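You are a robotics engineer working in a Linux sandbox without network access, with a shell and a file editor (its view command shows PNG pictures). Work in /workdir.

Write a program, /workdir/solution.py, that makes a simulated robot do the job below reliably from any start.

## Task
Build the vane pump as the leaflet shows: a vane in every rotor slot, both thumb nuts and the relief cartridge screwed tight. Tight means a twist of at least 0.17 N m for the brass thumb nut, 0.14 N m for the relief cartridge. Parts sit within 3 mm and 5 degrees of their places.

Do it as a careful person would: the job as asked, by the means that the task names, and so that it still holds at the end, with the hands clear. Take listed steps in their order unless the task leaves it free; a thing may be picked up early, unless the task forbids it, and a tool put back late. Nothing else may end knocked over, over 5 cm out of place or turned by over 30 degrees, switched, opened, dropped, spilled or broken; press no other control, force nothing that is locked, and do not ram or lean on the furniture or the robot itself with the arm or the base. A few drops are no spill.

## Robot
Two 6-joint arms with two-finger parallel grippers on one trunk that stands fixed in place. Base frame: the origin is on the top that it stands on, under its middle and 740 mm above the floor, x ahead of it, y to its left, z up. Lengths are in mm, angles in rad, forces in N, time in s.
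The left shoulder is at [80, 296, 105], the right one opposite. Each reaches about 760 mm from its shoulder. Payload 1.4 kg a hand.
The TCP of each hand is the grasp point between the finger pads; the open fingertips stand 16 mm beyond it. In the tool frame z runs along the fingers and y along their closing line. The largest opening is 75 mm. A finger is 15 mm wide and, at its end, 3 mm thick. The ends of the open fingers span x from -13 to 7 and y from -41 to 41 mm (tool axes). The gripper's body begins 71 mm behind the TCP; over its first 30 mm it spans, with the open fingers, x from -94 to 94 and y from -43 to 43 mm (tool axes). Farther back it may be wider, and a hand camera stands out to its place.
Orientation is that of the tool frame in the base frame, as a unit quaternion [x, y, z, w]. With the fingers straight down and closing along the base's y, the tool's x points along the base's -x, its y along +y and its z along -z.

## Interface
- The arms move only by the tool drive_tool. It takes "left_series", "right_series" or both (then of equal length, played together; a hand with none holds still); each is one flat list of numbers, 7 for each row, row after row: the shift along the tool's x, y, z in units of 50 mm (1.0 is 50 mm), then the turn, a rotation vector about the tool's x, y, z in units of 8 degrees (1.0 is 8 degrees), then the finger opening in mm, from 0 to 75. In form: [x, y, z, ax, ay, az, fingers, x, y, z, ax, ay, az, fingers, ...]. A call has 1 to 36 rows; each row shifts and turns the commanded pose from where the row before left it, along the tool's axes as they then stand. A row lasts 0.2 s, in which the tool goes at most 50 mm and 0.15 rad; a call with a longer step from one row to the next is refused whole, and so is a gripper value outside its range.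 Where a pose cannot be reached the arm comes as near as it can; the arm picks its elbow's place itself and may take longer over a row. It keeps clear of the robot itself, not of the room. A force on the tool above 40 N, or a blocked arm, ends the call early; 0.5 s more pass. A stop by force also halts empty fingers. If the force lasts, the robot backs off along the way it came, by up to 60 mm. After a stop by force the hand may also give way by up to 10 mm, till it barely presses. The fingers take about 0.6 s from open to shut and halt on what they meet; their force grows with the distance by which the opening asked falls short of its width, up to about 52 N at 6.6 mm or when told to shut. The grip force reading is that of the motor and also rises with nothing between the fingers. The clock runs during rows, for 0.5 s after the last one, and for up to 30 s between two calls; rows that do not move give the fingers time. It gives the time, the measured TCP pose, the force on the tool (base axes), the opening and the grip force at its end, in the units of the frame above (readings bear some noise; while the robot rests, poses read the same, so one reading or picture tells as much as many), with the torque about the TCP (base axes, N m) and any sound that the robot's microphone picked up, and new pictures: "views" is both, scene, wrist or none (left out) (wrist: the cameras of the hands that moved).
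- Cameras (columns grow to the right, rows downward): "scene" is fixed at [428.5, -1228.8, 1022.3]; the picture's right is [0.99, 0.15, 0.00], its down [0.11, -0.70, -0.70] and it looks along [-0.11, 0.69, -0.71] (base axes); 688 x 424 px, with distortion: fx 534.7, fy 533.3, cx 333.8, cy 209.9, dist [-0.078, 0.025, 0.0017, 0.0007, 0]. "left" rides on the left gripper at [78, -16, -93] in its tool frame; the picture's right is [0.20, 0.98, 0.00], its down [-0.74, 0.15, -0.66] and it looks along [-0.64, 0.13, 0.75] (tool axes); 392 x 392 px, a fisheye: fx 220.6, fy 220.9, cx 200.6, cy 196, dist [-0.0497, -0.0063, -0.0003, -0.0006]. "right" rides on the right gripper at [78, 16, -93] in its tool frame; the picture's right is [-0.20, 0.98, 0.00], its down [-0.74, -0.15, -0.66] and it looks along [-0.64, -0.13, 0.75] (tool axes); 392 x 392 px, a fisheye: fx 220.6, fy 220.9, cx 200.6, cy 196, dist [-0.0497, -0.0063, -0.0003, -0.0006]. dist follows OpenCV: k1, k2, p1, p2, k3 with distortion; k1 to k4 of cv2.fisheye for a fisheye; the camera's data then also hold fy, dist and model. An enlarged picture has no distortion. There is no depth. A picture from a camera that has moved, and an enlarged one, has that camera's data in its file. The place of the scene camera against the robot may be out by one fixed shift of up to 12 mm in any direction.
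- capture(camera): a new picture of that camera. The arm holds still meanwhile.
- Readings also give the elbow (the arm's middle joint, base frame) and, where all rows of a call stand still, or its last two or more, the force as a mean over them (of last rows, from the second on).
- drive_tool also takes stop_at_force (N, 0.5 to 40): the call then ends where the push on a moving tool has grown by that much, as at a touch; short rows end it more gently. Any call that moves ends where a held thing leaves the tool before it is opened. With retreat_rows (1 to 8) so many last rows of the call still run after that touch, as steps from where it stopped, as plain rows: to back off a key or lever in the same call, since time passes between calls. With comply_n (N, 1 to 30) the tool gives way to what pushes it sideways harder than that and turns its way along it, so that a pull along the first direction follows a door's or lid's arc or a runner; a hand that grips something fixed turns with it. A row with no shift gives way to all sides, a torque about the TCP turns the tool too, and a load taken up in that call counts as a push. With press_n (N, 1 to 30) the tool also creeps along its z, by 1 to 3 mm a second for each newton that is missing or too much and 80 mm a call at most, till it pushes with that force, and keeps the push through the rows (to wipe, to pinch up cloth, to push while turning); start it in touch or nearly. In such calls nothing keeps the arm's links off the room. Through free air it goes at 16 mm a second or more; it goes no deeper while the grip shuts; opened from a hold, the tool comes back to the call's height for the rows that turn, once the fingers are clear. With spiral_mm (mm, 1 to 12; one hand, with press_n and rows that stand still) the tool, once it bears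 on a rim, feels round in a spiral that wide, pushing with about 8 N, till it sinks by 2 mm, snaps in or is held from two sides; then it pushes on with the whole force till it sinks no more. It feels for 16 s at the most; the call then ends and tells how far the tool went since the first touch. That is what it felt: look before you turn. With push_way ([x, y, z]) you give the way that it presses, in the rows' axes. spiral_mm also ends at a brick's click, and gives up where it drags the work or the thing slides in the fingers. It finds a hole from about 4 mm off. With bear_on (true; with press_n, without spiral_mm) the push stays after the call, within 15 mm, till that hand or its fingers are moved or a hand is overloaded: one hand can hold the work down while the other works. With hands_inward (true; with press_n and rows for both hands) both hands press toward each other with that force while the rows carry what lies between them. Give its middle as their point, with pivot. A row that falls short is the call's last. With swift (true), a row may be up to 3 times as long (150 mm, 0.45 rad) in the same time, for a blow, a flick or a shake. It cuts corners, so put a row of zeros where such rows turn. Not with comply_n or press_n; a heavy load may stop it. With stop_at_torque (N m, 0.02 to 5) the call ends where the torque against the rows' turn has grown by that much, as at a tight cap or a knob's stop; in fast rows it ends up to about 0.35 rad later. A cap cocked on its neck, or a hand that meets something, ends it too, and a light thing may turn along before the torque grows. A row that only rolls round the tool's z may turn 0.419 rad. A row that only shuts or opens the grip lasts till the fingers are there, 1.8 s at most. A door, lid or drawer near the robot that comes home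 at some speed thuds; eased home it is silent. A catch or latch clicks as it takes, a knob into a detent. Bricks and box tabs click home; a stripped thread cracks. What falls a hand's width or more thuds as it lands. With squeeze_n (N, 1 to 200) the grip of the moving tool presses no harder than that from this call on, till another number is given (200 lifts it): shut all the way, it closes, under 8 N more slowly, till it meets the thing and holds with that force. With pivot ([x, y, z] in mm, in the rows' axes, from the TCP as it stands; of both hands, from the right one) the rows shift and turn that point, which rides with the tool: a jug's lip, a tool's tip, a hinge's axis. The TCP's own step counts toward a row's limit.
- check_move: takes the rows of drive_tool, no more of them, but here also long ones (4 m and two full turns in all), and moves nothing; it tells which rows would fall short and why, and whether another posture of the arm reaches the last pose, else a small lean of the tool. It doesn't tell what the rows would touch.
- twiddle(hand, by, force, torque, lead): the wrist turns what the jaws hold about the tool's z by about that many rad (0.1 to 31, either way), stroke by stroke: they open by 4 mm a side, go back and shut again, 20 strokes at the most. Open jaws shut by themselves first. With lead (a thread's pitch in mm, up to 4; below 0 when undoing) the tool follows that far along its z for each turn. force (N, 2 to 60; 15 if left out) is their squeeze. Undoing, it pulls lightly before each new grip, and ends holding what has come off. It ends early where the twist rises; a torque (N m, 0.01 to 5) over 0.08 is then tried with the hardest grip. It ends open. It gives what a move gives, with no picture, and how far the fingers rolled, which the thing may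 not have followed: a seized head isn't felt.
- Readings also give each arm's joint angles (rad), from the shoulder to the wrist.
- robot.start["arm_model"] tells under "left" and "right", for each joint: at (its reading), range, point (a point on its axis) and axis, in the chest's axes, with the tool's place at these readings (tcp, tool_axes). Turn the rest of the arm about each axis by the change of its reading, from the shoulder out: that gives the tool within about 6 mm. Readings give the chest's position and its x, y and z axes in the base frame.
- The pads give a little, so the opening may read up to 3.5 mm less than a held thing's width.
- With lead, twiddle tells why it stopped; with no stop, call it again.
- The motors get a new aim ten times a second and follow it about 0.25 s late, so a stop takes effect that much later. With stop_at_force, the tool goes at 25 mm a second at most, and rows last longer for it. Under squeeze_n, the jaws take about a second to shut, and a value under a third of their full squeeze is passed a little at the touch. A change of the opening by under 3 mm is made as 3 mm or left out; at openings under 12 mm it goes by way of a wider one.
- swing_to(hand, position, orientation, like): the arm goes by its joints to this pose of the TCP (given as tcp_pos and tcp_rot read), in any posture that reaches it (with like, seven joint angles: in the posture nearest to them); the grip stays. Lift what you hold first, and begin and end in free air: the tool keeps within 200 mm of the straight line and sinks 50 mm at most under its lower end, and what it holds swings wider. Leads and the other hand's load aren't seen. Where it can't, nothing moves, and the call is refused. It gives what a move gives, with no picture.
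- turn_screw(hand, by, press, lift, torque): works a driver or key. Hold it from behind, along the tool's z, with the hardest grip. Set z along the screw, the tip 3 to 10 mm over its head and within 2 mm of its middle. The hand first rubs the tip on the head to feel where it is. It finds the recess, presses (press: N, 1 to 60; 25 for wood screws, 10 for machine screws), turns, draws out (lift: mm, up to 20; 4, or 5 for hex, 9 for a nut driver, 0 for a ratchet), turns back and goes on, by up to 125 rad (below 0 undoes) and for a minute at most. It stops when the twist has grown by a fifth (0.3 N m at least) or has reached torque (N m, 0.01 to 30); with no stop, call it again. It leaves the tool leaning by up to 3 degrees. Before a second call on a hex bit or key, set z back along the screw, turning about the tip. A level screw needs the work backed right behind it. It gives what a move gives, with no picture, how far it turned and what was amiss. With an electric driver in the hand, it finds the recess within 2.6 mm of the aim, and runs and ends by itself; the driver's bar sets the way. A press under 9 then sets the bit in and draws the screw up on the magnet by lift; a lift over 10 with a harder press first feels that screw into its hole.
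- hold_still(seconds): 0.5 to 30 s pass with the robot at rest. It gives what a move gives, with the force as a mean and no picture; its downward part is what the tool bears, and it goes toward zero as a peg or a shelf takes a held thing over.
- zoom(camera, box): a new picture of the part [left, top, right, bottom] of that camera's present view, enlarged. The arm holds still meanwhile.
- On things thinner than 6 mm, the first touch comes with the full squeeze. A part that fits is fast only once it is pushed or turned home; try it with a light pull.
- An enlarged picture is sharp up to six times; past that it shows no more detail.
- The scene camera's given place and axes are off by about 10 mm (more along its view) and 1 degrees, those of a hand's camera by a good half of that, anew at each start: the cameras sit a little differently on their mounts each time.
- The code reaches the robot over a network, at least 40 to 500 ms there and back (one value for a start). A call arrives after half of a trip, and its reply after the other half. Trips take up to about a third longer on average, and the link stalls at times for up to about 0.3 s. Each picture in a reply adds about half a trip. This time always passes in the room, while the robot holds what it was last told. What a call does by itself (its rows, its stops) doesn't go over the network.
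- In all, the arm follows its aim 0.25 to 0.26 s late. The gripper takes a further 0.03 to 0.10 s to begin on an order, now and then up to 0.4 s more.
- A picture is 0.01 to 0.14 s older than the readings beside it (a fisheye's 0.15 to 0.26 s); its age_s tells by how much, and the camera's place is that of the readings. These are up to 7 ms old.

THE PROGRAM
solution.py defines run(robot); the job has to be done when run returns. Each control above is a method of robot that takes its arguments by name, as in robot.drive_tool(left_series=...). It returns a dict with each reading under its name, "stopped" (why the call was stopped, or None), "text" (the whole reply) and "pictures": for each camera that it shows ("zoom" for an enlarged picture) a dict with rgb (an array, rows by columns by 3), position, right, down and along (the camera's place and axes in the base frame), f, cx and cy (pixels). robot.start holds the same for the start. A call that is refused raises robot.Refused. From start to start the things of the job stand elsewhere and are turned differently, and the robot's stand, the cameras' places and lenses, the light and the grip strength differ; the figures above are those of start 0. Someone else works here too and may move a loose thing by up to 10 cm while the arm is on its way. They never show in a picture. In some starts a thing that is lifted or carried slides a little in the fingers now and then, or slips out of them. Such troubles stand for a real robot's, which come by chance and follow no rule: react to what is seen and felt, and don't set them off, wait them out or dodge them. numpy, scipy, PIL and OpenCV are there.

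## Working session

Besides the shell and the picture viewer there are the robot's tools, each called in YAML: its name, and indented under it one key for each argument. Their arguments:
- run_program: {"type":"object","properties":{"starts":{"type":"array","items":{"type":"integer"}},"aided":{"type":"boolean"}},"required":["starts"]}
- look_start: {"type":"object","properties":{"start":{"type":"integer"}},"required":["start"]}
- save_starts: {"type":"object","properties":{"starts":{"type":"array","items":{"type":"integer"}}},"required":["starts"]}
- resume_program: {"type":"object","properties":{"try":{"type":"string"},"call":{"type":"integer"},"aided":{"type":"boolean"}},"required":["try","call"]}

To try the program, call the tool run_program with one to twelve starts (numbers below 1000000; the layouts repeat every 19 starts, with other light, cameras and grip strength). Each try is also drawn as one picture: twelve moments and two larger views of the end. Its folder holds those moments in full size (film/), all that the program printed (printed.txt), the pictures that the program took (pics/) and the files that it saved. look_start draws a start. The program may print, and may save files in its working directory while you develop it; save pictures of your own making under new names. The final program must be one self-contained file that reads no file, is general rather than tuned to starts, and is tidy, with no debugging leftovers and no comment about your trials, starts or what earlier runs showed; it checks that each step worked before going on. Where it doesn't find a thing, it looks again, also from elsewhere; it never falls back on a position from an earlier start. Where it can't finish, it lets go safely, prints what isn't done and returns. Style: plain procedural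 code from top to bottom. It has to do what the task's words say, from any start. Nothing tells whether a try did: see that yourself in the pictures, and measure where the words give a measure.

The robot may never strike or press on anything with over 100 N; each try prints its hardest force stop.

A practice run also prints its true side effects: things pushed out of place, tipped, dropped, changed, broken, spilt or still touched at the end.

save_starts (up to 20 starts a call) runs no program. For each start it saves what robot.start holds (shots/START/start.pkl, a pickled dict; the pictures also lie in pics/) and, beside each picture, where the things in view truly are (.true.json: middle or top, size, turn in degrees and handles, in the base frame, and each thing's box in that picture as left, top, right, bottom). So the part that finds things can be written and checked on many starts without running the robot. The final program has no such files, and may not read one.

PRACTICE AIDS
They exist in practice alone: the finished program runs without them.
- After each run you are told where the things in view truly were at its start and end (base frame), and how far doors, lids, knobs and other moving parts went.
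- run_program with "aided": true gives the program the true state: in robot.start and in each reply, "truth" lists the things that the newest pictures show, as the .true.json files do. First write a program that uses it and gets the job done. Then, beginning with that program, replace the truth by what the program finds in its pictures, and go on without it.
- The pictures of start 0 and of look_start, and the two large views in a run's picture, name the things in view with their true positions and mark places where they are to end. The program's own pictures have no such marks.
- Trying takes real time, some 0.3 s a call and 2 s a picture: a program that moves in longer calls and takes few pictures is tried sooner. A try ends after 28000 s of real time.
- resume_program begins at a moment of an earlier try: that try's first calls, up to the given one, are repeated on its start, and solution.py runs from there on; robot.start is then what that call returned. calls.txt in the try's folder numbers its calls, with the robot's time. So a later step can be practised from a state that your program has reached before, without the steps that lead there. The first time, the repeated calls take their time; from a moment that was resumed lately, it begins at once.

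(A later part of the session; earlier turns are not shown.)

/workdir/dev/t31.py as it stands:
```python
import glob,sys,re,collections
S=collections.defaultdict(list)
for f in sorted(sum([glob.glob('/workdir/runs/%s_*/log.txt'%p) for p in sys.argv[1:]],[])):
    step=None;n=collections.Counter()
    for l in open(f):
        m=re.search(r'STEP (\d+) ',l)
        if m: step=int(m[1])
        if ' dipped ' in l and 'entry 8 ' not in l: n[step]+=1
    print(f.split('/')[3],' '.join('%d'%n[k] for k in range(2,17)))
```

run_program:
  starts: [152,153,154,155,156,157,159,160,161,162,163,164]

```text
start 152: the program ran to its end; ended at 1910 s after 1657 calls; force stops 0; side effects: none; picture: runs/043_start152/film.png
truly, at the start (base frame, mm): bronze port plate middle [174.0, -200.0, 4.0], turned 32.0 degrees; cam ring middle [303.0, -33.0, 12.0], turned -36.0 degrees; slotted rotor middle [215.0, 68.0, 12.0], turned 0.0 degrees; pump vane middle [450.0, -363.0, 16.0], turned 39.0 degrees; pump vane middle [475.0, -394.0, 16.0], turned 39.0 degrees; pump vane middle [501.0, -425.0, 16.0], turned 39.0 degrees; pump vane middle [526.0, -456.0, 16.0], turned 39.0 degrees; pump vane middle [481.0, -338.0, 16.0], turned 39.0 degrees; pump vane middle [506.0, -368.0, 16.0], turned 39.0 degrees; pump vane middle [532.0, -399.0, 16.0], turned 39.0 degrees; pump vane middle [557.0, -430.0, 16.0], turned 39.0 degrees; clear pump cover middle [147.0, 201.0, 6.0], turned -100.0 degrees; brass thumb nut middle [519.0, -596.0, 7.0], turned 36.0 degrees; brass thumb nut middle [356.0, -396.0, 7.0], turned -148.0 degrees; relief cartridge middle [539.0, -308.0, 13.0], turned 73.0 degrees; leaflet middle [694.0, 227.0, 133.0], turned 135.0 degrees
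truly, at the end (base frame, mm): bronze port plate middle [322.0, -188.0, 48.0], turned -44.0 degrees; cam ring middle [321.0, -188.0, 64.0], turned -45.0 degrees; slotted rotor middle [321.0, -187.0, 64.0], turned -45.0 degrees; pump vane middle [332.0, -198.0, 64.0], turned -45.0 degrees; pump vane middle [310.0, -176.0, 64.0], turned -46.0 degrees; pump vane middle [310.0, -199.0, 64.0], turned 45.0 degrees; pump vane middle [321.0, -203.0, 64.0], turned -90.0 degrees; pump vane middle [321.0, -172.0, 64.0], turned 89.0 degrees; pump vane middle [304.0, -187.0, 64.0], turned -1.0 degrees; pump vane middle [336.0, -188.0, 64.0], turned -1.0 degrees; pump vane middle [331.0, -177.0, 64.0], turned 45.0 degrees; clear pump cover middle [321.0, -187.0, 82.0], turned 135.0 degrees; brass thumb nut middle [350.0, -216.0, 95.0], turned 167.0 degrees; brass thumb nut middle [293.0, -159.0, 95.0], turned -20.0 degrees; relief cartridge middle [387.0, -252.0, 39.0], turned -156.0 degrees; vane holder middle [505.0, -398.0, 6.0], turned -51.0 degrees
Trouble: the right arm was stopped: stopped in row 8 (right hand): the held thing left the tool; the commanded pose is now the measured one.
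Trouble: the left hand is far from where it was sent.
Trouble: the left hand is far from where it was sent.
Trouble: the seat of the thumb nut is out of reach.
The pump is built.

start 153: the program ran to its end; ended at 2432 s after 1779 calls; force stops 0; side effects: none; picture: runs/043_start153/film.png
truly, at the start (base frame, mm): bronze port plate middle [317.0, 173.0, 4.0], turned -5.0 degrees; cam ring middle [424.0, 68.0, 12.0], turned -161.0 degrees; slotted rotor middle [189.0, -61.0, 12.0], turned 152.0 degrees; pump vane middle [211.0, -313.0, 16.0], turned -1.0 degrees; pump vane middle [211.0, -353.0, 16.0], turned -1.0 degrees; pump vane middle [210.0, -393.0, 16.0], turned -1.0 degrees; pump vane middle [210.0, -433.0, 16.0], turned -1.0 degrees; pump vane middle [251.0, -313.0, 16.0], turned -1.0 degrees; pump vane middle [251.0, -353.0, 16.0], turned -1.0 degrees; pump vane middle [250.0, -393.0, 16.0], turned -1.0 degrees; pump vane middle [250.0, -433.0, 16.0], turned -1.0 degrees; clear pump cover middle [345.0, 316.0, 6.0], turned -149.0 degrees; brass thumb nut middle [219.0, -157.0, 7.0], turned 33.0 degrees; brass thumb nut middle [380.0, -145.0, 7.0], turned 39.0 degrees; relief cartridge middle [397.0, -297.0, 13.0], turned 148.0 degrees; vane holder middle [230.0, -373.0, 6.0], turned -91.0 degrees
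truly, at the end (base frame, mm): bronze port plate middle [295.0, -60.0, 48.0], turned 90.0 degrees; cam ring middle [295.0, -60.0, 64.0], turned -90.0 degrees; slotted rotor middle [295.0, -60.0, 64.0], turned 180.0 degrees; clear pump cover middle [296.0, -60.0, 82.0], turned 90.0 degrees; brass thumb nut middle [295.0, -20.0, 95.0], turned 169.0 degrees; brass thumb nut middle [295.0, -100.0, 95.0], turned 143.0 degrees; relief cartridge middle [295.0, -152.0, 39.0], turned -138.0 degrees; vane holder middle [232.0, -374.0, 6.0], turned -91.0 degrees; cartridge holder middle [365.0, -425.0, 9.0], turned -90.0 degrees
Trouble: the right arm was stopped: stopped in row 5 (right hand): the held thing left the tool; the commanded pose is now the measured one.
Trouble: the left arm was stopped: stopped in row 4 (left hand): the held thing left the tool; the commanded pose is now the measured one.
The pump is built.

start 154: the program ran to its end; ended at 1885 s after 1329 calls; force stops 0; side effects: none; picture: runs/043_start154/film.png
truly, at the start (base frame, mm): bronze port plate middle [125.0, -64.0, 4.0], turned 153.0 degrees; cam ring middle [433.0, -156.0, 12.0], turned -148.0 degrees; slotted rotor middle [369.0, -14.0, 12.0], turned 106.0 degrees; pump vane middle [139.0, -426.0, 16.0], turned 33.0 degrees; pump vane middle [161.0, -460.0, 16.0], turned 33.0 degrees; pump vane middle [182.0, -493.0, 16.0], turned 33.0 degrees; pump vane middle [204.0, -527.0, 16.0], turned 33.0 degrees; pump vane middle [173.0, -404.0, 16.0], turned 33.0 degrees; pump vane middle [194.0, -438.0, 16.0], turned 33.0 degrees; pump vane middle [216.0, -472.0, 16.0], turned 33.0 degrees; pump vane middle [238.0, -505.0, 16.0], turned 33.0 degrees; clear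 pump cover middle [364.0, 178.0, 6.0], turned 66.0 degrees; brass thumb nut middle [98.0, -175.0, 7.0], turned 14.0 degrees; brass thumb nut middle [328.0, -386.0, 7.0], turned -163.0 degrees; relief cartridge middle [223.0, -640.0, 13.0], turned -35.0 degrees; vane holder middle [188.0, -466.0, 6.0], turned -57.0 degrees
truly, at the end (base frame, mm): bronze port plate middle [295.0, -160.0, 48.0], turned -89.0 degrees; cam ring middle [295.0, -160.0, 64.0], turned -90.0 degrees; slotted rotor middle [295.0, -160.0, 64.0], turned 90.0 degrees; pump vane middle [278.0, -160.0, 64.0], turned 179.0 degrees; pump vane middle [309.0, -161.0, 64.0], turned 180.0 degrees; pump vane middle [307.0, -172.0, 64.0], turned 133.0 degrees; pump vane middle [294.0, -176.0, 64.0], turned -90.0 degrees; pump vane middle [305.0, -150.0, 64.0], turned 46.0 degrees; pump vane middle [282.0, -173.0, 64.0], turned 43.0 degrees; pump vane middle [283.0, -149.0, 64.0], turned -45.0 degrees; pump vane middle [294.0, -145.0, 64.0], turned 90.0 degrees; clear pump cover middle [295.0, -160.0, 82.0], turned 90.0 degrees; brass thumb nut middle [295.0, -120.0, 95.0], turned 88.0 degrees; brass thumb nut middle [295.0, -200.0, 95.0], turned -16.0 degrees; relief cartridge middle [295.0, -252.0, 39.0], turned -89.0 degrees; vane holder middle [189.0, -467.0, 6.0], turned -57.0 degrees
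Trouble: the relief cartridge is not where it was.
The pump is built.

start 155: the program ran to its end; ended at 2252 s after 1298 calls; force stops 0; side effects: none; picture: runs/043_start155/film.png
truly, at the start (base frame, mm): bronze port plate middle [208.0, -247.0, 4.0], turned 46.0 degrees; cam ring middle [240.0, -3.0, 12.0], turned -50.0 degrees; slotted rotor middle [180.0, -85.0, 12.0], turned -17.0 degrees; pump vane middle [471.0, -388.0, 16.0], turned 24.0 degrees; pump vane middle [488.0, -425.0, 16.0], turned 24.0 degrees; pump vane middle [504.0, -461.0, 16.0], turned 24.0 degrees; pump vane middle [520.0, -498.0, 16.0], turned 24.0 degrees; pump vane middle [508.0, -372.0, 16.0], turned 24.0 degrees; pump vane middle [524.0, -409.0, 16.0], turned 24.0 degrees; pump vane middle [541.0, -445.0, 16.0], turned 24.0 degrees; pump vane middle [557.0, -482.0, 16.0], turned 24.0 degrees; clear pump cover middle [76.0, 95.0, 6.0], turned 48.0 degrees; brass thumb nut middle [451.0, -310.0, 7.0], turned 122.0 degrees; brass thumb nut middle [685.0, -285.0, 7.0], turned -46.0 degrees; relief cartridge middle [590.0, -335.0, 13.0], turned -152.0 degrees; leaflet middle [504.0, 4.0, 133.0], turned -48.0 degrees
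truly, at the end (base frame, mm): bronze port plate middle [321.0, -188.0, 48.0], turned -45.0 degrees; cam ring middle [321.0, -188.0, 64.0], turned 135.0 degrees; slotted rotor middle [321.0, -188.0, 64.0], turned -46.0 degrees; pump vane middle [310.0, -177.0, 64.0], turned -45.0 degrees; pump vane middle [332.0, -199.0, 64.0], turned -45.0 degrees; pump vane middle [321.0, -172.0, 64.0], turned 90.0 degrees; pump vane middle [309.0, -199.0, 64.0], turned 45.0 degrees; pump vane middle [306.0, -188.0, 64.0], turned 0.0 degrees; pump vane middle [321.0, -203.0, 64.0], turned 89.0 degrees; pump vane middle [338.0, -188.0, 64.0], turned 0.0 degrees; pump vane middle [332.0, -177.0, 64.0], turned 46.0 degrees; clear pump cover middle [322.0, -188.0, 82.0], turned 135.0 degrees; brass thumb nut middle [350.0, -216.0, 95.0], turned -105.0 degrees; brass thumb nut middle [293.0, -159.0, 95.0], turned 57.0 degrees; relief cartridge middle [387.0, -252.0, 39.0], turned 138.0 degrees; vane holder middle [516.0, -434.0, 6.0], turned -66.0 degrees
Trouble: the right arm was stopped: stopped in row 4 (right hand): the held thing left the tool; the commanded pose is now the measured one.
Trouble: the fingers did not get round the relief cartridge.
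The pump is built.

start 156: the program ran to its end; ended at 2264 s after 1213 calls; force stops 0; side effects: none; picture: runs/043_start156/film.png
truly, at the start (base frame, mm): bronze port plate middle [251.0, 63.0, 4.0], turned 125.0 degrees; cam ring middle [473.0, -144.0, 12.0], turned -141.0 degrees; slotted rotor middle [197.0, -105.0, 12.0], turned -162.0 degrees; pump vane middle [359.0, -368.0, 16.0], turned 15.0 degrees; pump vane middle [369.0, -407.0, 16.0], turned 15.0 degrees; pump vane middle [379.0, -445.0, 16.0], turned 15.0 degrees; pump vane middle [389.0, -484.0, 16.0], turned 15.0 degrees; pump vane middle [398.0, -358.0, 16.0], turned 15.0 degrees; pump vane middle [408.0, -396.0, 16.0], turned 15.0 degrees; pump vane middle [418.0, -435.0, 16.0], turned 15.0 degrees; pump vane middle [428.0, -474.0, 16.0], turned 15.0 degrees; clear pump cover middle [162.0, 194.0, 6.0], turned 7.0 degrees; brass thumb nut middle [317.0, -28.0, 7.0], turned -150.0 degrees; brass thumb nut middle [504.0, -237.0, 7.0], turned -51.0 degrees; relief cartridge middle [532.0, -473.0, 13.0], turned 45.0 degrees; vane holder middle [394.0, -421.0, 6.0], turned -75.0 degrees
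truly, at the end (base frame, mm): bronze port plate middle [321.0, -187.0, 48.0], turned -45.0 degrees; cam ring middle [322.0, -188.0, 64.0], turned 135.0 degrees; slotted rotor middle [321.0, -188.0, 64.0], turned 135.0 degrees; pump vane middle [336.0, -188.0, 64.0], turned 0.0 degrees; pump vane middle [310.0, -199.0, 64.0], turned 46.0 degrees; pump vane middle [332.0, -198.0, 64.0], turned -45.0 degrees; pump vane middle [311.0, -177.0, 64.0], turned -44.0 degrees; pump vane middle [305.0, -188.0, 64.0], turned 0.0 degrees; pump vane middle [332.0, -177.0, 64.0], turned 45.0 degrees; pump vane middle [321.0, -203.0, 64.0], turned 92.0 degrees; pump vane middle [321.0, -172.0, 64.0], turned 90.0 degrees; clear pump cover middle [321.0, -187.0, 82.0], turned 135.0 degrees; brass thumb nut middle [293.0, -159.0, 95.0], turned -62.0 degrees; brass thumb nut middle [350.0, -216.0, 95.0], turned 76.0 degrees; relief cartridge middle [387.0, -252.0, 39.0], turned -163.0 degrees; vane holder middle [394.0, -421.0, 6.0], turned -75.0 degrees
The pump is built.

start 157: the program ran to its end; ended at 1772 s after 1208 calls; force stops 0; side effects: none; picture: runs/043_start157/film.png
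truly, at the start (base frame, mm): bronze port plate middle [394.0, -28.0, 4.0], turned 19.0 degrees; cam ring middle [247.0, -212.0, 12.0], turned 19.0 degrees; slotted rotor middle [130.0, -12.0, 12.0], turned 112.0 degrees; pump vane middle [311.0, -343.0, 16.0], turned 82.0 degrees; pump vane middle [350.0, -348.0, 16.0], turned 82.0 degrees; pump vane middle [390.0, -354.0, 16.0], turned 82.0 degrees; pump vane middle [429.0, -359.0, 16.0], turned 82.0 degrees; pump vane middle [316.0, -303.0, 16.0], turned 82.0 degrees; pump vane middle [356.0, -309.0, 16.0], turned 82.0 degrees; pump vane middle [395.0, -314.0, 16.0], turned 82.0 degrees; pump vane middle [435.0, -320.0, 16.0], turned 82.0 degrees; clear pump cover middle [134.0, 171.0, 6.0], turned 82.0 degrees; brass thumb nut middle [618.0, -465.0, 7.0], turned -4.0 degrees; brass thumb nut middle [619.0, -191.0, 7.0], turned 177.0 degrees; relief cartridge middle [479.0, -420.0, 13.0], turned 46.0 degrees; vane holder middle [373.0, -331.0, 6.0], turned -8.0 degrees
truly, at the end (base frame, mm): bronze port plate middle [322.0, -117.0, 48.0], turned 135.0 degrees; cam ring middle [322.0, -117.0, 64.0], turned -46.0 degrees; slotted rotor middle [321.0, -117.0, 64.0], turned 45.0 degrees; pump vane middle [332.0, -128.0, 64.0], turned 135.0 degrees; pump vane middle [321.0, -133.0, 64.0], turned -91.0 degrees; pump vane middle [304.0, -117.0, 64.0], turned -180.0 degrees; pump vane middle [321.0, -101.0, 64.0], turned 89.0 degrees; pump vane middle [310.0, -128.0, 64.0], turned 44.0 degrees; pump vane middle [336.0, -117.0, 64.0], turned 1.0 degrees; pump vane middle [333.0, -105.0, 64.0], turned 45.0 degrees; clear pump cover middle [321.0, -116.0, 82.0], turned -46.0 degrees; brass thumb nut middle [350.0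, -145.0, 95.0], turned 158.0 degrees; brass thumb nut middle [293.0, -88.0, 95.0], turned -93.0 degrees; relief cartridge middle [387.0, -182.0, 39.0], turned -156.0 degrees; vane holder middle [377.0, -332.0, 6.0], turned -8.0 degrees
The pump is built.

start 159: the program ran to its end; ended at 2204 s after 1330 calls; force stops 0; side effects: none; picture: runs/043_start159/film.png
truly, at the start (base frame, mm): bronze port plate middle [172.0, -101.0, 4.0], turned -104.0 degrees; cam ring middle [238.0, 18.0, 12.0], turned 137.0 degrees; slotted rotor middle [471.0, -187.0, 12.0], turned -52.0 degrees; pump vane middle [384.0, -363.0, 16.0], turned 19.0 degrees; pump vane middle [397.0, -400.0, 16.0], turned 19.0 degrees; pump vane middle [410.0, -438.0, 16.0], turned 19.0 degrees; pump vane middle [423.0, -476.0, 16.0], turned 19.0 degrees; pump vane middle [421.0, -349.0, 16.0], turned 19.0 degrees; pump vane middle [435.0, -387.0, 16.0], turned 19.0 degrees; pump vane middle [448.0, -425.0, 16.0], turned 19.0 degrees; pump vane middle [461.0, -463.0, 16.0], turned 19.0 degrees; clear pump cover middle [105.0, 134.0, 6.0], turned 30.0 degrees; brass thumb nut middle [544.0, -515.0, 7.0], turned 62.0 degrees; brass thumb nut middle [266.0, -329.0, 7.0], turned -168.0 degrees; relief cartridge middle [669.0, -485.0, 13.0], turned 26.0 degrees; vane holder middle [422.0, -413.0, 6.0], turned -71.0 degrees
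truly, at the end (base frame, mm): bronze port plate middle [322.0, -188.0, 48.0], turned 135.0 degrees; cam ring middle [321.0, -188.0, 64.0], turned -45.0 degrees; slotted rotor middle [321.0, -187.0, 64.0], turned -45.0 degrees; pump vane middle [304.0, -188.0, 64.0], turned -1.0 degrees; pump vane middle [309.0, -176.0, 64.0], turned -45.0 degrees; pump vane middle [336.0, -187.0, 64.0], turned 0.0 degrees; pump vane middle [321.0, -203.0, 64.0], turned 91.0 degrees; pump vane middle [331.0, -177.0, 64.0], turned 45.0 degrees; pump vane middle [332.0, -198.0, 64.0], turned -45.0 degrees; pump vane middle [321.0, -173.0, 64.0], turned 90.0 degrees; pump vane middle [309.0, -199.0, 64.0], turned 45.0 degrees; clear pump cover middle [322.0, -187.0, 82.0], turned -45.0 degrees; brass thumb nut middle [350.0, -216.0, 95.0], turned 49.0 degrees; brass thumb nut middle [293.0, -159.0, 95.0], turned -43.0 degrees; relief cartridge middle [387.0, -252.0, 39.0], turned -88.0 degrees; vane holder middle [424.0, -413.0, 6.0], turned -71.0 degrees
Trouble: the right arm was stopped: stopped in row 3 (right hand): the arm was blocked (arm near the robot's body); the commanded pose is now the measured one.
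Trouble: the fingers did not close on the relief cartridge.
The pump is built.

start 160: the program ran to its end; ended at 2193 s after 1225 calls; force stops 0; side effects: none; picture: runs/043_start160/film.png
truly, at the start (base frame, mm): bronze port plate middle [241.0, -266.0, 4.0], turned -114.0 degrees; cam ring middle [422.0, -19.0, 12.0], turned 36.0 degrees; pump vane middle [433.0, -247.0, 16.0], turned 53.0 degrees; pump vane middle [465.0, -271.0, 16.0], turned 53.0 degrees; pump vane middle [497.0, -295.0, 16.0], turned 53.0 degrees; pump vane middle [529.0, -319.0, 16.0], turned 53.0 degrees; pump vane middle [457.0, -215.0, 16.0], turned 53.0 degrees; pump vane middle [489.0, -239.0, 16.0], turned 53.0 degrees; pump vane middle [521.0, -263.0, 16.0], turned 53.0 degrees; pump vane middle [553.0, -287.0, 16.0], turned 53.0 degrees; clear pump cover middle [201.0, 19.0, 6.0], turned 25.0 degrees; brass thumb nut middle [316.0, -455.0, 7.0], turned -163.0 degrees; brass thumb nut middle [402.0, -300.0, 7.0], turned -160.0 degrees; relief cartridge middle [706.0, -328.0, 13.0], turned -133.0 degrees; vane holder middle [493.0, -267.0, 6.0], turned -37.0 degrees; cartridge holder middle [629.0, -325.0, 9.0], turned -45.0 degrees
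truly, at the end (base frame, mm): bronze port plate middle [322.0, -117.0, 48.0], turned 135.0 degrees; cam ring middle [322.0, -117.0, 64.0], turned -45.0 degrees; slotted rotor middle [322.0, -117.0, 64.0], turned 135.0 degrees; pump vane middle [310.0, -106.0, 64.0], turned -46.0 degrees; pump vane middle [333.0, -129.0, 64.0], turned -45.0 degrees; pump vane middle [310.0, -128.0, 64.0], turned 44.0 degrees; pump vane middle [337.0, -117.0, 64.0], turned 0.0 degrees; pump vane middle [321.0, -135.0, 64.0], turned 87.0 degrees; pump vane middle [305.0, -117.0, 64.0], turned 0.0 degrees; pump vane middle [332.0, -106.0, 64.0], turned 44.0 degrees; clear pump cover middle [321.0, -117.0, 82.0], turned -45.0 degrees; brass thumb nut middle [293.0, -88.0, 95.0], turned -5.0 degrees; brass thumb nut middle [350.0, -145.0, 95.0], turned -51.0 degrees; relief cartridge middle [617.0, -326.0, 20.0], turned -14.0 degrees; vane holder middle [494.0, -267.0, 6.0], turned -36.0 degrees; cartridge holder middle [582.0, -335.0, 9.0], turned -54.0 degrees
Trouble: the relief cartridge is not where it was.
Trouble: the relief cartridge is not where it was.
Trouble: the fingers did not close on the relief cartridge.
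Trouble: the relief cartridge is not where it was.
Trouble: the relief cartridge is nowhere to be seen.
Trouble: the relief cartridge is nowhere to be seen.
Trouble: the relief cartridge is nowhere to be seen.
Not done: relief cartridge.

start 161: the program ran to its end; ended at 2036 s after 1621 calls; force stops 0; side effects: none; picture: runs/043_start161/film.png
truly, at the start (base frame, mm): bronze port plate middle [282.0, 169.0, 4.0], turned 113.0 degrees; cam ring middle [432.0, -95.0, 12.0], turned 47.0 degrees; slotted rotor middle [126.0, -46.0, 12.0], turned -75.0 degrees; pump vane middle [178.0, -232.0, 16.0], turned 14.0 degrees; pump vane middle [188.0, -271.0, 16.0], turned 14.0 degrees; pump vane middle [197.0, -309.0, 16.0], turned 14.0 degrees; pump vane middle [207.0, -348.0, 16.0], turned 14.0 degrees; pump vane middle [217.0, -222.0, 16.0], turned 14.0 degrees; pump vane middle [226.0, -261.0, 16.0], turned 14.0 degrees; pump vane middle [236.0, -300.0, 16.0], turned 14.0 degrees; pump vane middle [245.0, -339.0, 16.0], turned 14.0 degrees; clear pump cover middle [237.0, 323.0, 6.0], turned 28.0 degrees; brass thumb nut middle [451.0, -455.0, 7.0], turned 3.0 degrees; brass thumb nut middle [123.0, -432.0, 7.0], turned 10.0 degrees; relief cartridge middle [326.0, -256.0, 13.0], turned -27.0 degrees; cartridge holder middle [365.0, -425.0, 9.0], turned -90.0 degrees
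truly, at the end (base frame, mm): bronze port plate middle [295.0, -60.0, 48.0], turned 90.0 degrees; cam ring middle [295.0, -60.0, 64.0], turned 90.0 degrees; slotted rotor middle [295.0, -60.0, 64.0], turned -90.0 degrees; clear pump cover middle [295.0, -60.0, 82.0], turned -90.0 degrees; brass thumb nut middle [295.0, -20.0, 95.0], turned 176.0 degrees; brass thumb nut middle [295.0, -100.0, 95.0], turned -169.0 degrees; relief cartridge middle [295.0, -152.0, 39.0], turned -66.0 degrees; vane holder middle [214.0, -284.0, 6.0], turned -77.0 degrees; cartridge holder middle [365.0, -425.0, 9.0], turned -90.0 degrees
Trouble: the thumb nut is not where it was.
Trouble: the right arm was stopped: stopped in row 4 (right hand): the held thing left the tool; the commanded pose is now the measured one.
The pump is built.

start 162: the program ran to its end; ended at 2112 s after 1237 calls; force stops 0; side effects: none; picture: runs/043_start162/film.png
truly, at the start (base frame, mm): bronze port plate middle [75.0, -147.0, 4.0], turned -45.0 degrees; cam ring middle [391.0, 36.0, 12.0], turned 84.0 degrees; slotted rotor middle [215.0, -37.0, 12.0], turned -40.0 degrees; pump vane middle [171.0, -388.0, 16.0], turned 1.0 degrees; pump vane middle [172.0, -428.0, 16.0], turned 1.0 degrees; pump vane middle [173.0, -468.0, 16.0], turned 1.0 degrees; pump vane middle [174.0, -508.0, 16.0], turned 1.0 degrees; pump vane middle [211.0, -387.0, 16.0], turned 1.0 degrees; pump vane middle [212.0, -427.0, 16.0], turned 1.0 degrees; pump vane middle [213.0, -467.0, 16.0], turned 1.0 degrees; pump vane middle [214.0, -507.0, 16.0], turned 1.0 degrees; clear pump cover middle [464.0, 144.0, 6.0], turned -6.0 degrees; brass thumb nut middle [400.0, -154.0, 7.0], turned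 -50.0 degrees; brass thumb nut middle [400.0, -308.0, 7.0], turned 10.0 degrees; relief cartridge middle [468.0, -449.0, 13.0], turned 56.0 degrees; vane holder middle [193.0, -447.0, 6.0], turned -89.0 degrees
truly, at the end (base frame, mm): bronze port plate middle [294.0, -160.0, 48.0], turned -90.0 degrees; cam ring middle [295.0, -160.0, 64.0], turned 90.0 degrees; slotted rotor middle [295.0, -160.0, 64.0], turned -91.0 degrees; pump vane middle [294.0, -176.0, 64.0], turned 89.0 degrees; pump vane middle [282.0, -173.0, 64.0], turned 45.0 degrees; pump vane middle [283.0, -149.0, 64.0], turned -45.0 degrees; pump vane middle [295.0, -145.0, 64.0], turned 91.0 degrees; pump vane middle [306.0, -172.0, 64.0], turned -45.0 degrees; pump vane middle [309.0, -161.0, 64.0], turned 0.0 degrees; pump vane middle [305.0, -150.0, 64.0], turned 45.0 degrees; pump vane middle [279.0, -160.0, 64.0], turned 0.0 degrees; clear pump cover middle [295.0, -160.0, 82.0], turned 90.0 degrees; brass thumb nut middle [295.0, -200.0, 95.0], turned 9.0 degrees; brass thumb nut middle [295.0, -120.0, 95.0], turned -151.0 degrees; relief cartridge middle [295.0, -252.0, 39.0], turned -89.0 degrees; vane holder middle [194.0, -448.0, 6.0], turned -89.0 degrees
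Trouble: the right arm fell short.
Trouble: the right arm fell short.
Trouble: the relief cartridge does not go into its place.
The pump is built.

start 163: the program ran to its end; ended at 1989 s after 1348 calls; force stops 0; side effects: none; picture: runs/043_start163/film.png
truly, at the start (base frame, mm): bronze port plate middle [534.0, 279.0, 4.0], turned -139.0 degrees; cam ring middle [473.0, 77.0, 12.0], turned 38.0 degrees; slotted rotor middle [331.0, 306.0, 12.0], turned -43.0 degrees; pump vane middle [223.0, 102.0, 16.0], turned -75.0 degrees; pump vane middle [185.0, 91.0, 16.0], turned -75.0 degrees; pump vane middle [146.0, 81.0, 16.0], turned -75.0 degrees; pump vane middle [107.0, 71.0, 16.0], turned -75.0 degrees; pump vane middle [234.0, 63.0, 16.0], turned -75.0 degrees; pump vane middle [195.0, 53.0, 16.0], turned -75.0 degrees; pump vane middle [156.0, 43.0, 16.0], turned -75.0 degrees; pump vane middle [118.0, 32.0, 16.0], turned -75.0 degrees; clear pump cover middle [565.0, 444.0, 6.0], turned 73.0 degrees; brass thumb nut middle [52.0, 94.0, 7.0], turned -25.0 degrees; brass thumb nut middle [375.0, -91.0, 7.0], turned 33.0 degrees; relief cartridge middle [30.0, -91.0, 13.0], turned 65.0 degrees; cartridge holder middle [170.0, -134.0, 9.0], turned -135.0 degrees
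truly, at the end (base frame, mm): bronze port plate middle [378.0, 173.0, 48.0], turned -135.0 degrees; cam ring middle [379.0, 174.0, 64.0], turned -135.0 degrees; slotted rotor middle [378.0, 173.0, 64.0], turned -45.0 degrees; clear pump cover middle [379.0, 173.0, 82.0], turned 44.0 degrees; brass thumb nut middle [407.0, 202.0, 95.0], turned 126.0 degrees; brass thumb nut middle [350.0, 145.0, 95.0], turned -150.0 degrees; relief cartridge middle [313.0, 108.0, 39.0], turned -107.0 degrees; cartridge holder middle [170.0, -134.0, 9.0], turned -135.0 degrees; vane holder middle [170.0, 67.0, 6.0], turned -165.0 degrees
The pump is built.

start 164: the program ran to its end; ended at 1514 s after 1096 calls; force stops 0; side effects: none; picture: runs/043_start164/film.png
truly, at the start (base frame, mm): bronze port plate middle [473.0, -94.0, 4.0], turned 100.0 degrees; cam ring middle [169.0, -121.0, 12.0], turned 60.0 degrees; slotted rotor middle [376.0, -18.0, 12.0], turned 77.0 degrees; pump vane middle [400.0, -399.0, 16.0], turned 64.0 degrees; pump vane middle [436.0, -416.0, 16.0], turned 64.0 degrees; pump vane middle [472.0, -434.0, 16.0], turned 64.0 degrees; pump vane middle [508.0, -451.0, 16.0], turned 64.0 degrees; pump vane middle [417.0, -363.0, 16.0], turned 64.0 degrees; pump vane middle [453.0, -380.0, 16.0], turned 64.0 degrees; pump vane middle [489.0, -398.0, 16.0], turned 64.0 degrees; clear pump cover middle [245.0, 63.0, 6.0], turned 16.0 degrees; brass thumb nut middle [259.0, -232.0, 7.0], turned 67.0 degrees; brass thumb nut middle [669.0, -220.0, 7.0], turned -84.0 degrees; relief cartridge middle [540.0, -342.0, 13.0], turned 35.0 degrees; vane holder middle [462.0, -407.0, 6.0], turned -26.0 degrees; cartridge holder middle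 [629.0, -325.0, 9.0], turned -45.0 degrees
truly, at the end (base frame, mm): bronze port plate middle [322.0, -117.0, 48.0], turned 135.0 degrees; cam ring middle [322.0, -117.0, 64.0], turned -45.0 degrees; slotted rotor middle [322.0, -117.0, 64.0], turned 44.0 degrees; pump vane middle [337.0, -117.0, 64.0], turned 0.0 degrees; pump vane middle [304.0, -117.0, 64.0], turned 1.0 degrees; pump vane middle [321.0, -133.0, 64.0], turned 91.0 degrees; pump vane middle [310.0, -129.0, 64.0], turned 44.0 degrees; pump vane middle [332.0, -107.0, 64.0], turned 44.0 degrees; pump vane middle [332.0, -128.0, 64.0], turned 135.0 degrees; clear pump cover middle [321.0, -117.0, 82.0], turned -45.0 degrees; brass thumb nut middle [293.0, -88.0, 95.0], turned -177.0 degrees; brass thumb nut middle [350.0, -145.0, 95.0], turned 24.0 degrees; relief cartridge middle [387.0, -182.0, 39.0], turned -89.0 degrees; vane holder middle [466.0, -409.0, 6.0], turned -25.0 degrees
The pump is built.
```

```bash
cd /workdir; python dev/t31.py 042; grep -H "TROUBLE\|SHORT\|ANCHOR" runs/042_*/log.txt | cut -c1-170
```

```text
grep: runs/042_*/log.txt: No such file or directory
```

```bash
cd /workdir; ls runs | tail -15; wc -l src/*.py; for d in runs/043_*; do echo "== $d"; grep -c . $d/log.txt; grep TROUBLE $d/log.txt; done
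```

```text
041_start11
041_start2
041_start3
043_start152
043_start153
043_start154
043_start155
043_start156
043_start157
043_start159
043_start160
043_start161
043_start162
043_start163
043_start164
   221 src/a_geo.py
   189 src/b_shapes.py
   181 src/c_vision.py
   185 src/d_arm.py
   298 src/e_plan.py
   320 src/f_look.py
   184 src/g_find.py
   267 src/h_hand.py
   282 src/i_job.py
   155 src/j_screw.py
    86 src/k_run.py
  2368 total
== runs/043_start152
494
 219.1 TROUBLE the right arm was stopped: stopped in row 8 (right hand): the held thing left the tool; the commanded pose is now the measured one
 726.8 TROUBLE the left hand is far from where it was sent
 786.0 TROUBLE the left hand is far from where it was sent
 928.6 TROUBLE the seat of the thumb nut is out of reach
== runs/043_start153
496
 268.4 TROUBLE the right arm was stopped: stopped in row 5 (right hand): the held thing left the tool; the commanded pose is now the measured one
1010.2 TROUBLE the left arm was stopped: stopped in row 4 (left hand): the held thing left the tool; the commanded pose is now the measured one
== runs/043_start154
476
1586.3 TROUBLE the relief cartridge is not where it was
== runs/043_start155
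483
 936.6 TROUBLE the right arm was stopped: stopped in row 4 (right hand): the held thing left the tool; the commanded pose is now the measured one
1809.6 TROUBLE the fingers did not get round the relief cartridge
== runs/043_start156
481
== runs/043_start157
480
== runs/043_start159
444
 747.9 TROUBLE the right arm was stopped: stopped in row 3 (right hand): the arm was blocked (arm near the robot's body); the commanded pose is now the measured one
1896.0 TROUBLE the fingers did not close on the relief cartridge
== runs/043_start160
602
1490.0 TROUBLE the relief cartridge is not where it was
1510.6 TROUBLE the relief cartridge is not where it was
1572.0 TROUBLE the fingers did not close on the relief cartridge
1623.8 TROUBLE the relief cartridge is not where it was
1803.2 TROUBLE the relief cartridge is nowhere to be seen
1987.4 TROUBLE the relief cartridge is nowhere to be seen
2175.8 TROUBLE the relief cartridge is nowhere to be seen
== runs/043_start161
557
 926.8 TROUBLE the thumb nut is not where it was
1315.1 TROUBLE the right arm was stopped: stopped in row 4 (right hand): the held thing left the tool; the commanded pose is now the measured one
== runs/043_start162
502
 251.0 TROUBLE the right arm fell short
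 275.2 TROUBLE the right arm fell short
1739.2 TROUBLE the relief cartridge does not go into its place
== runs/043_start163
460
== runs/043_start164
434
```

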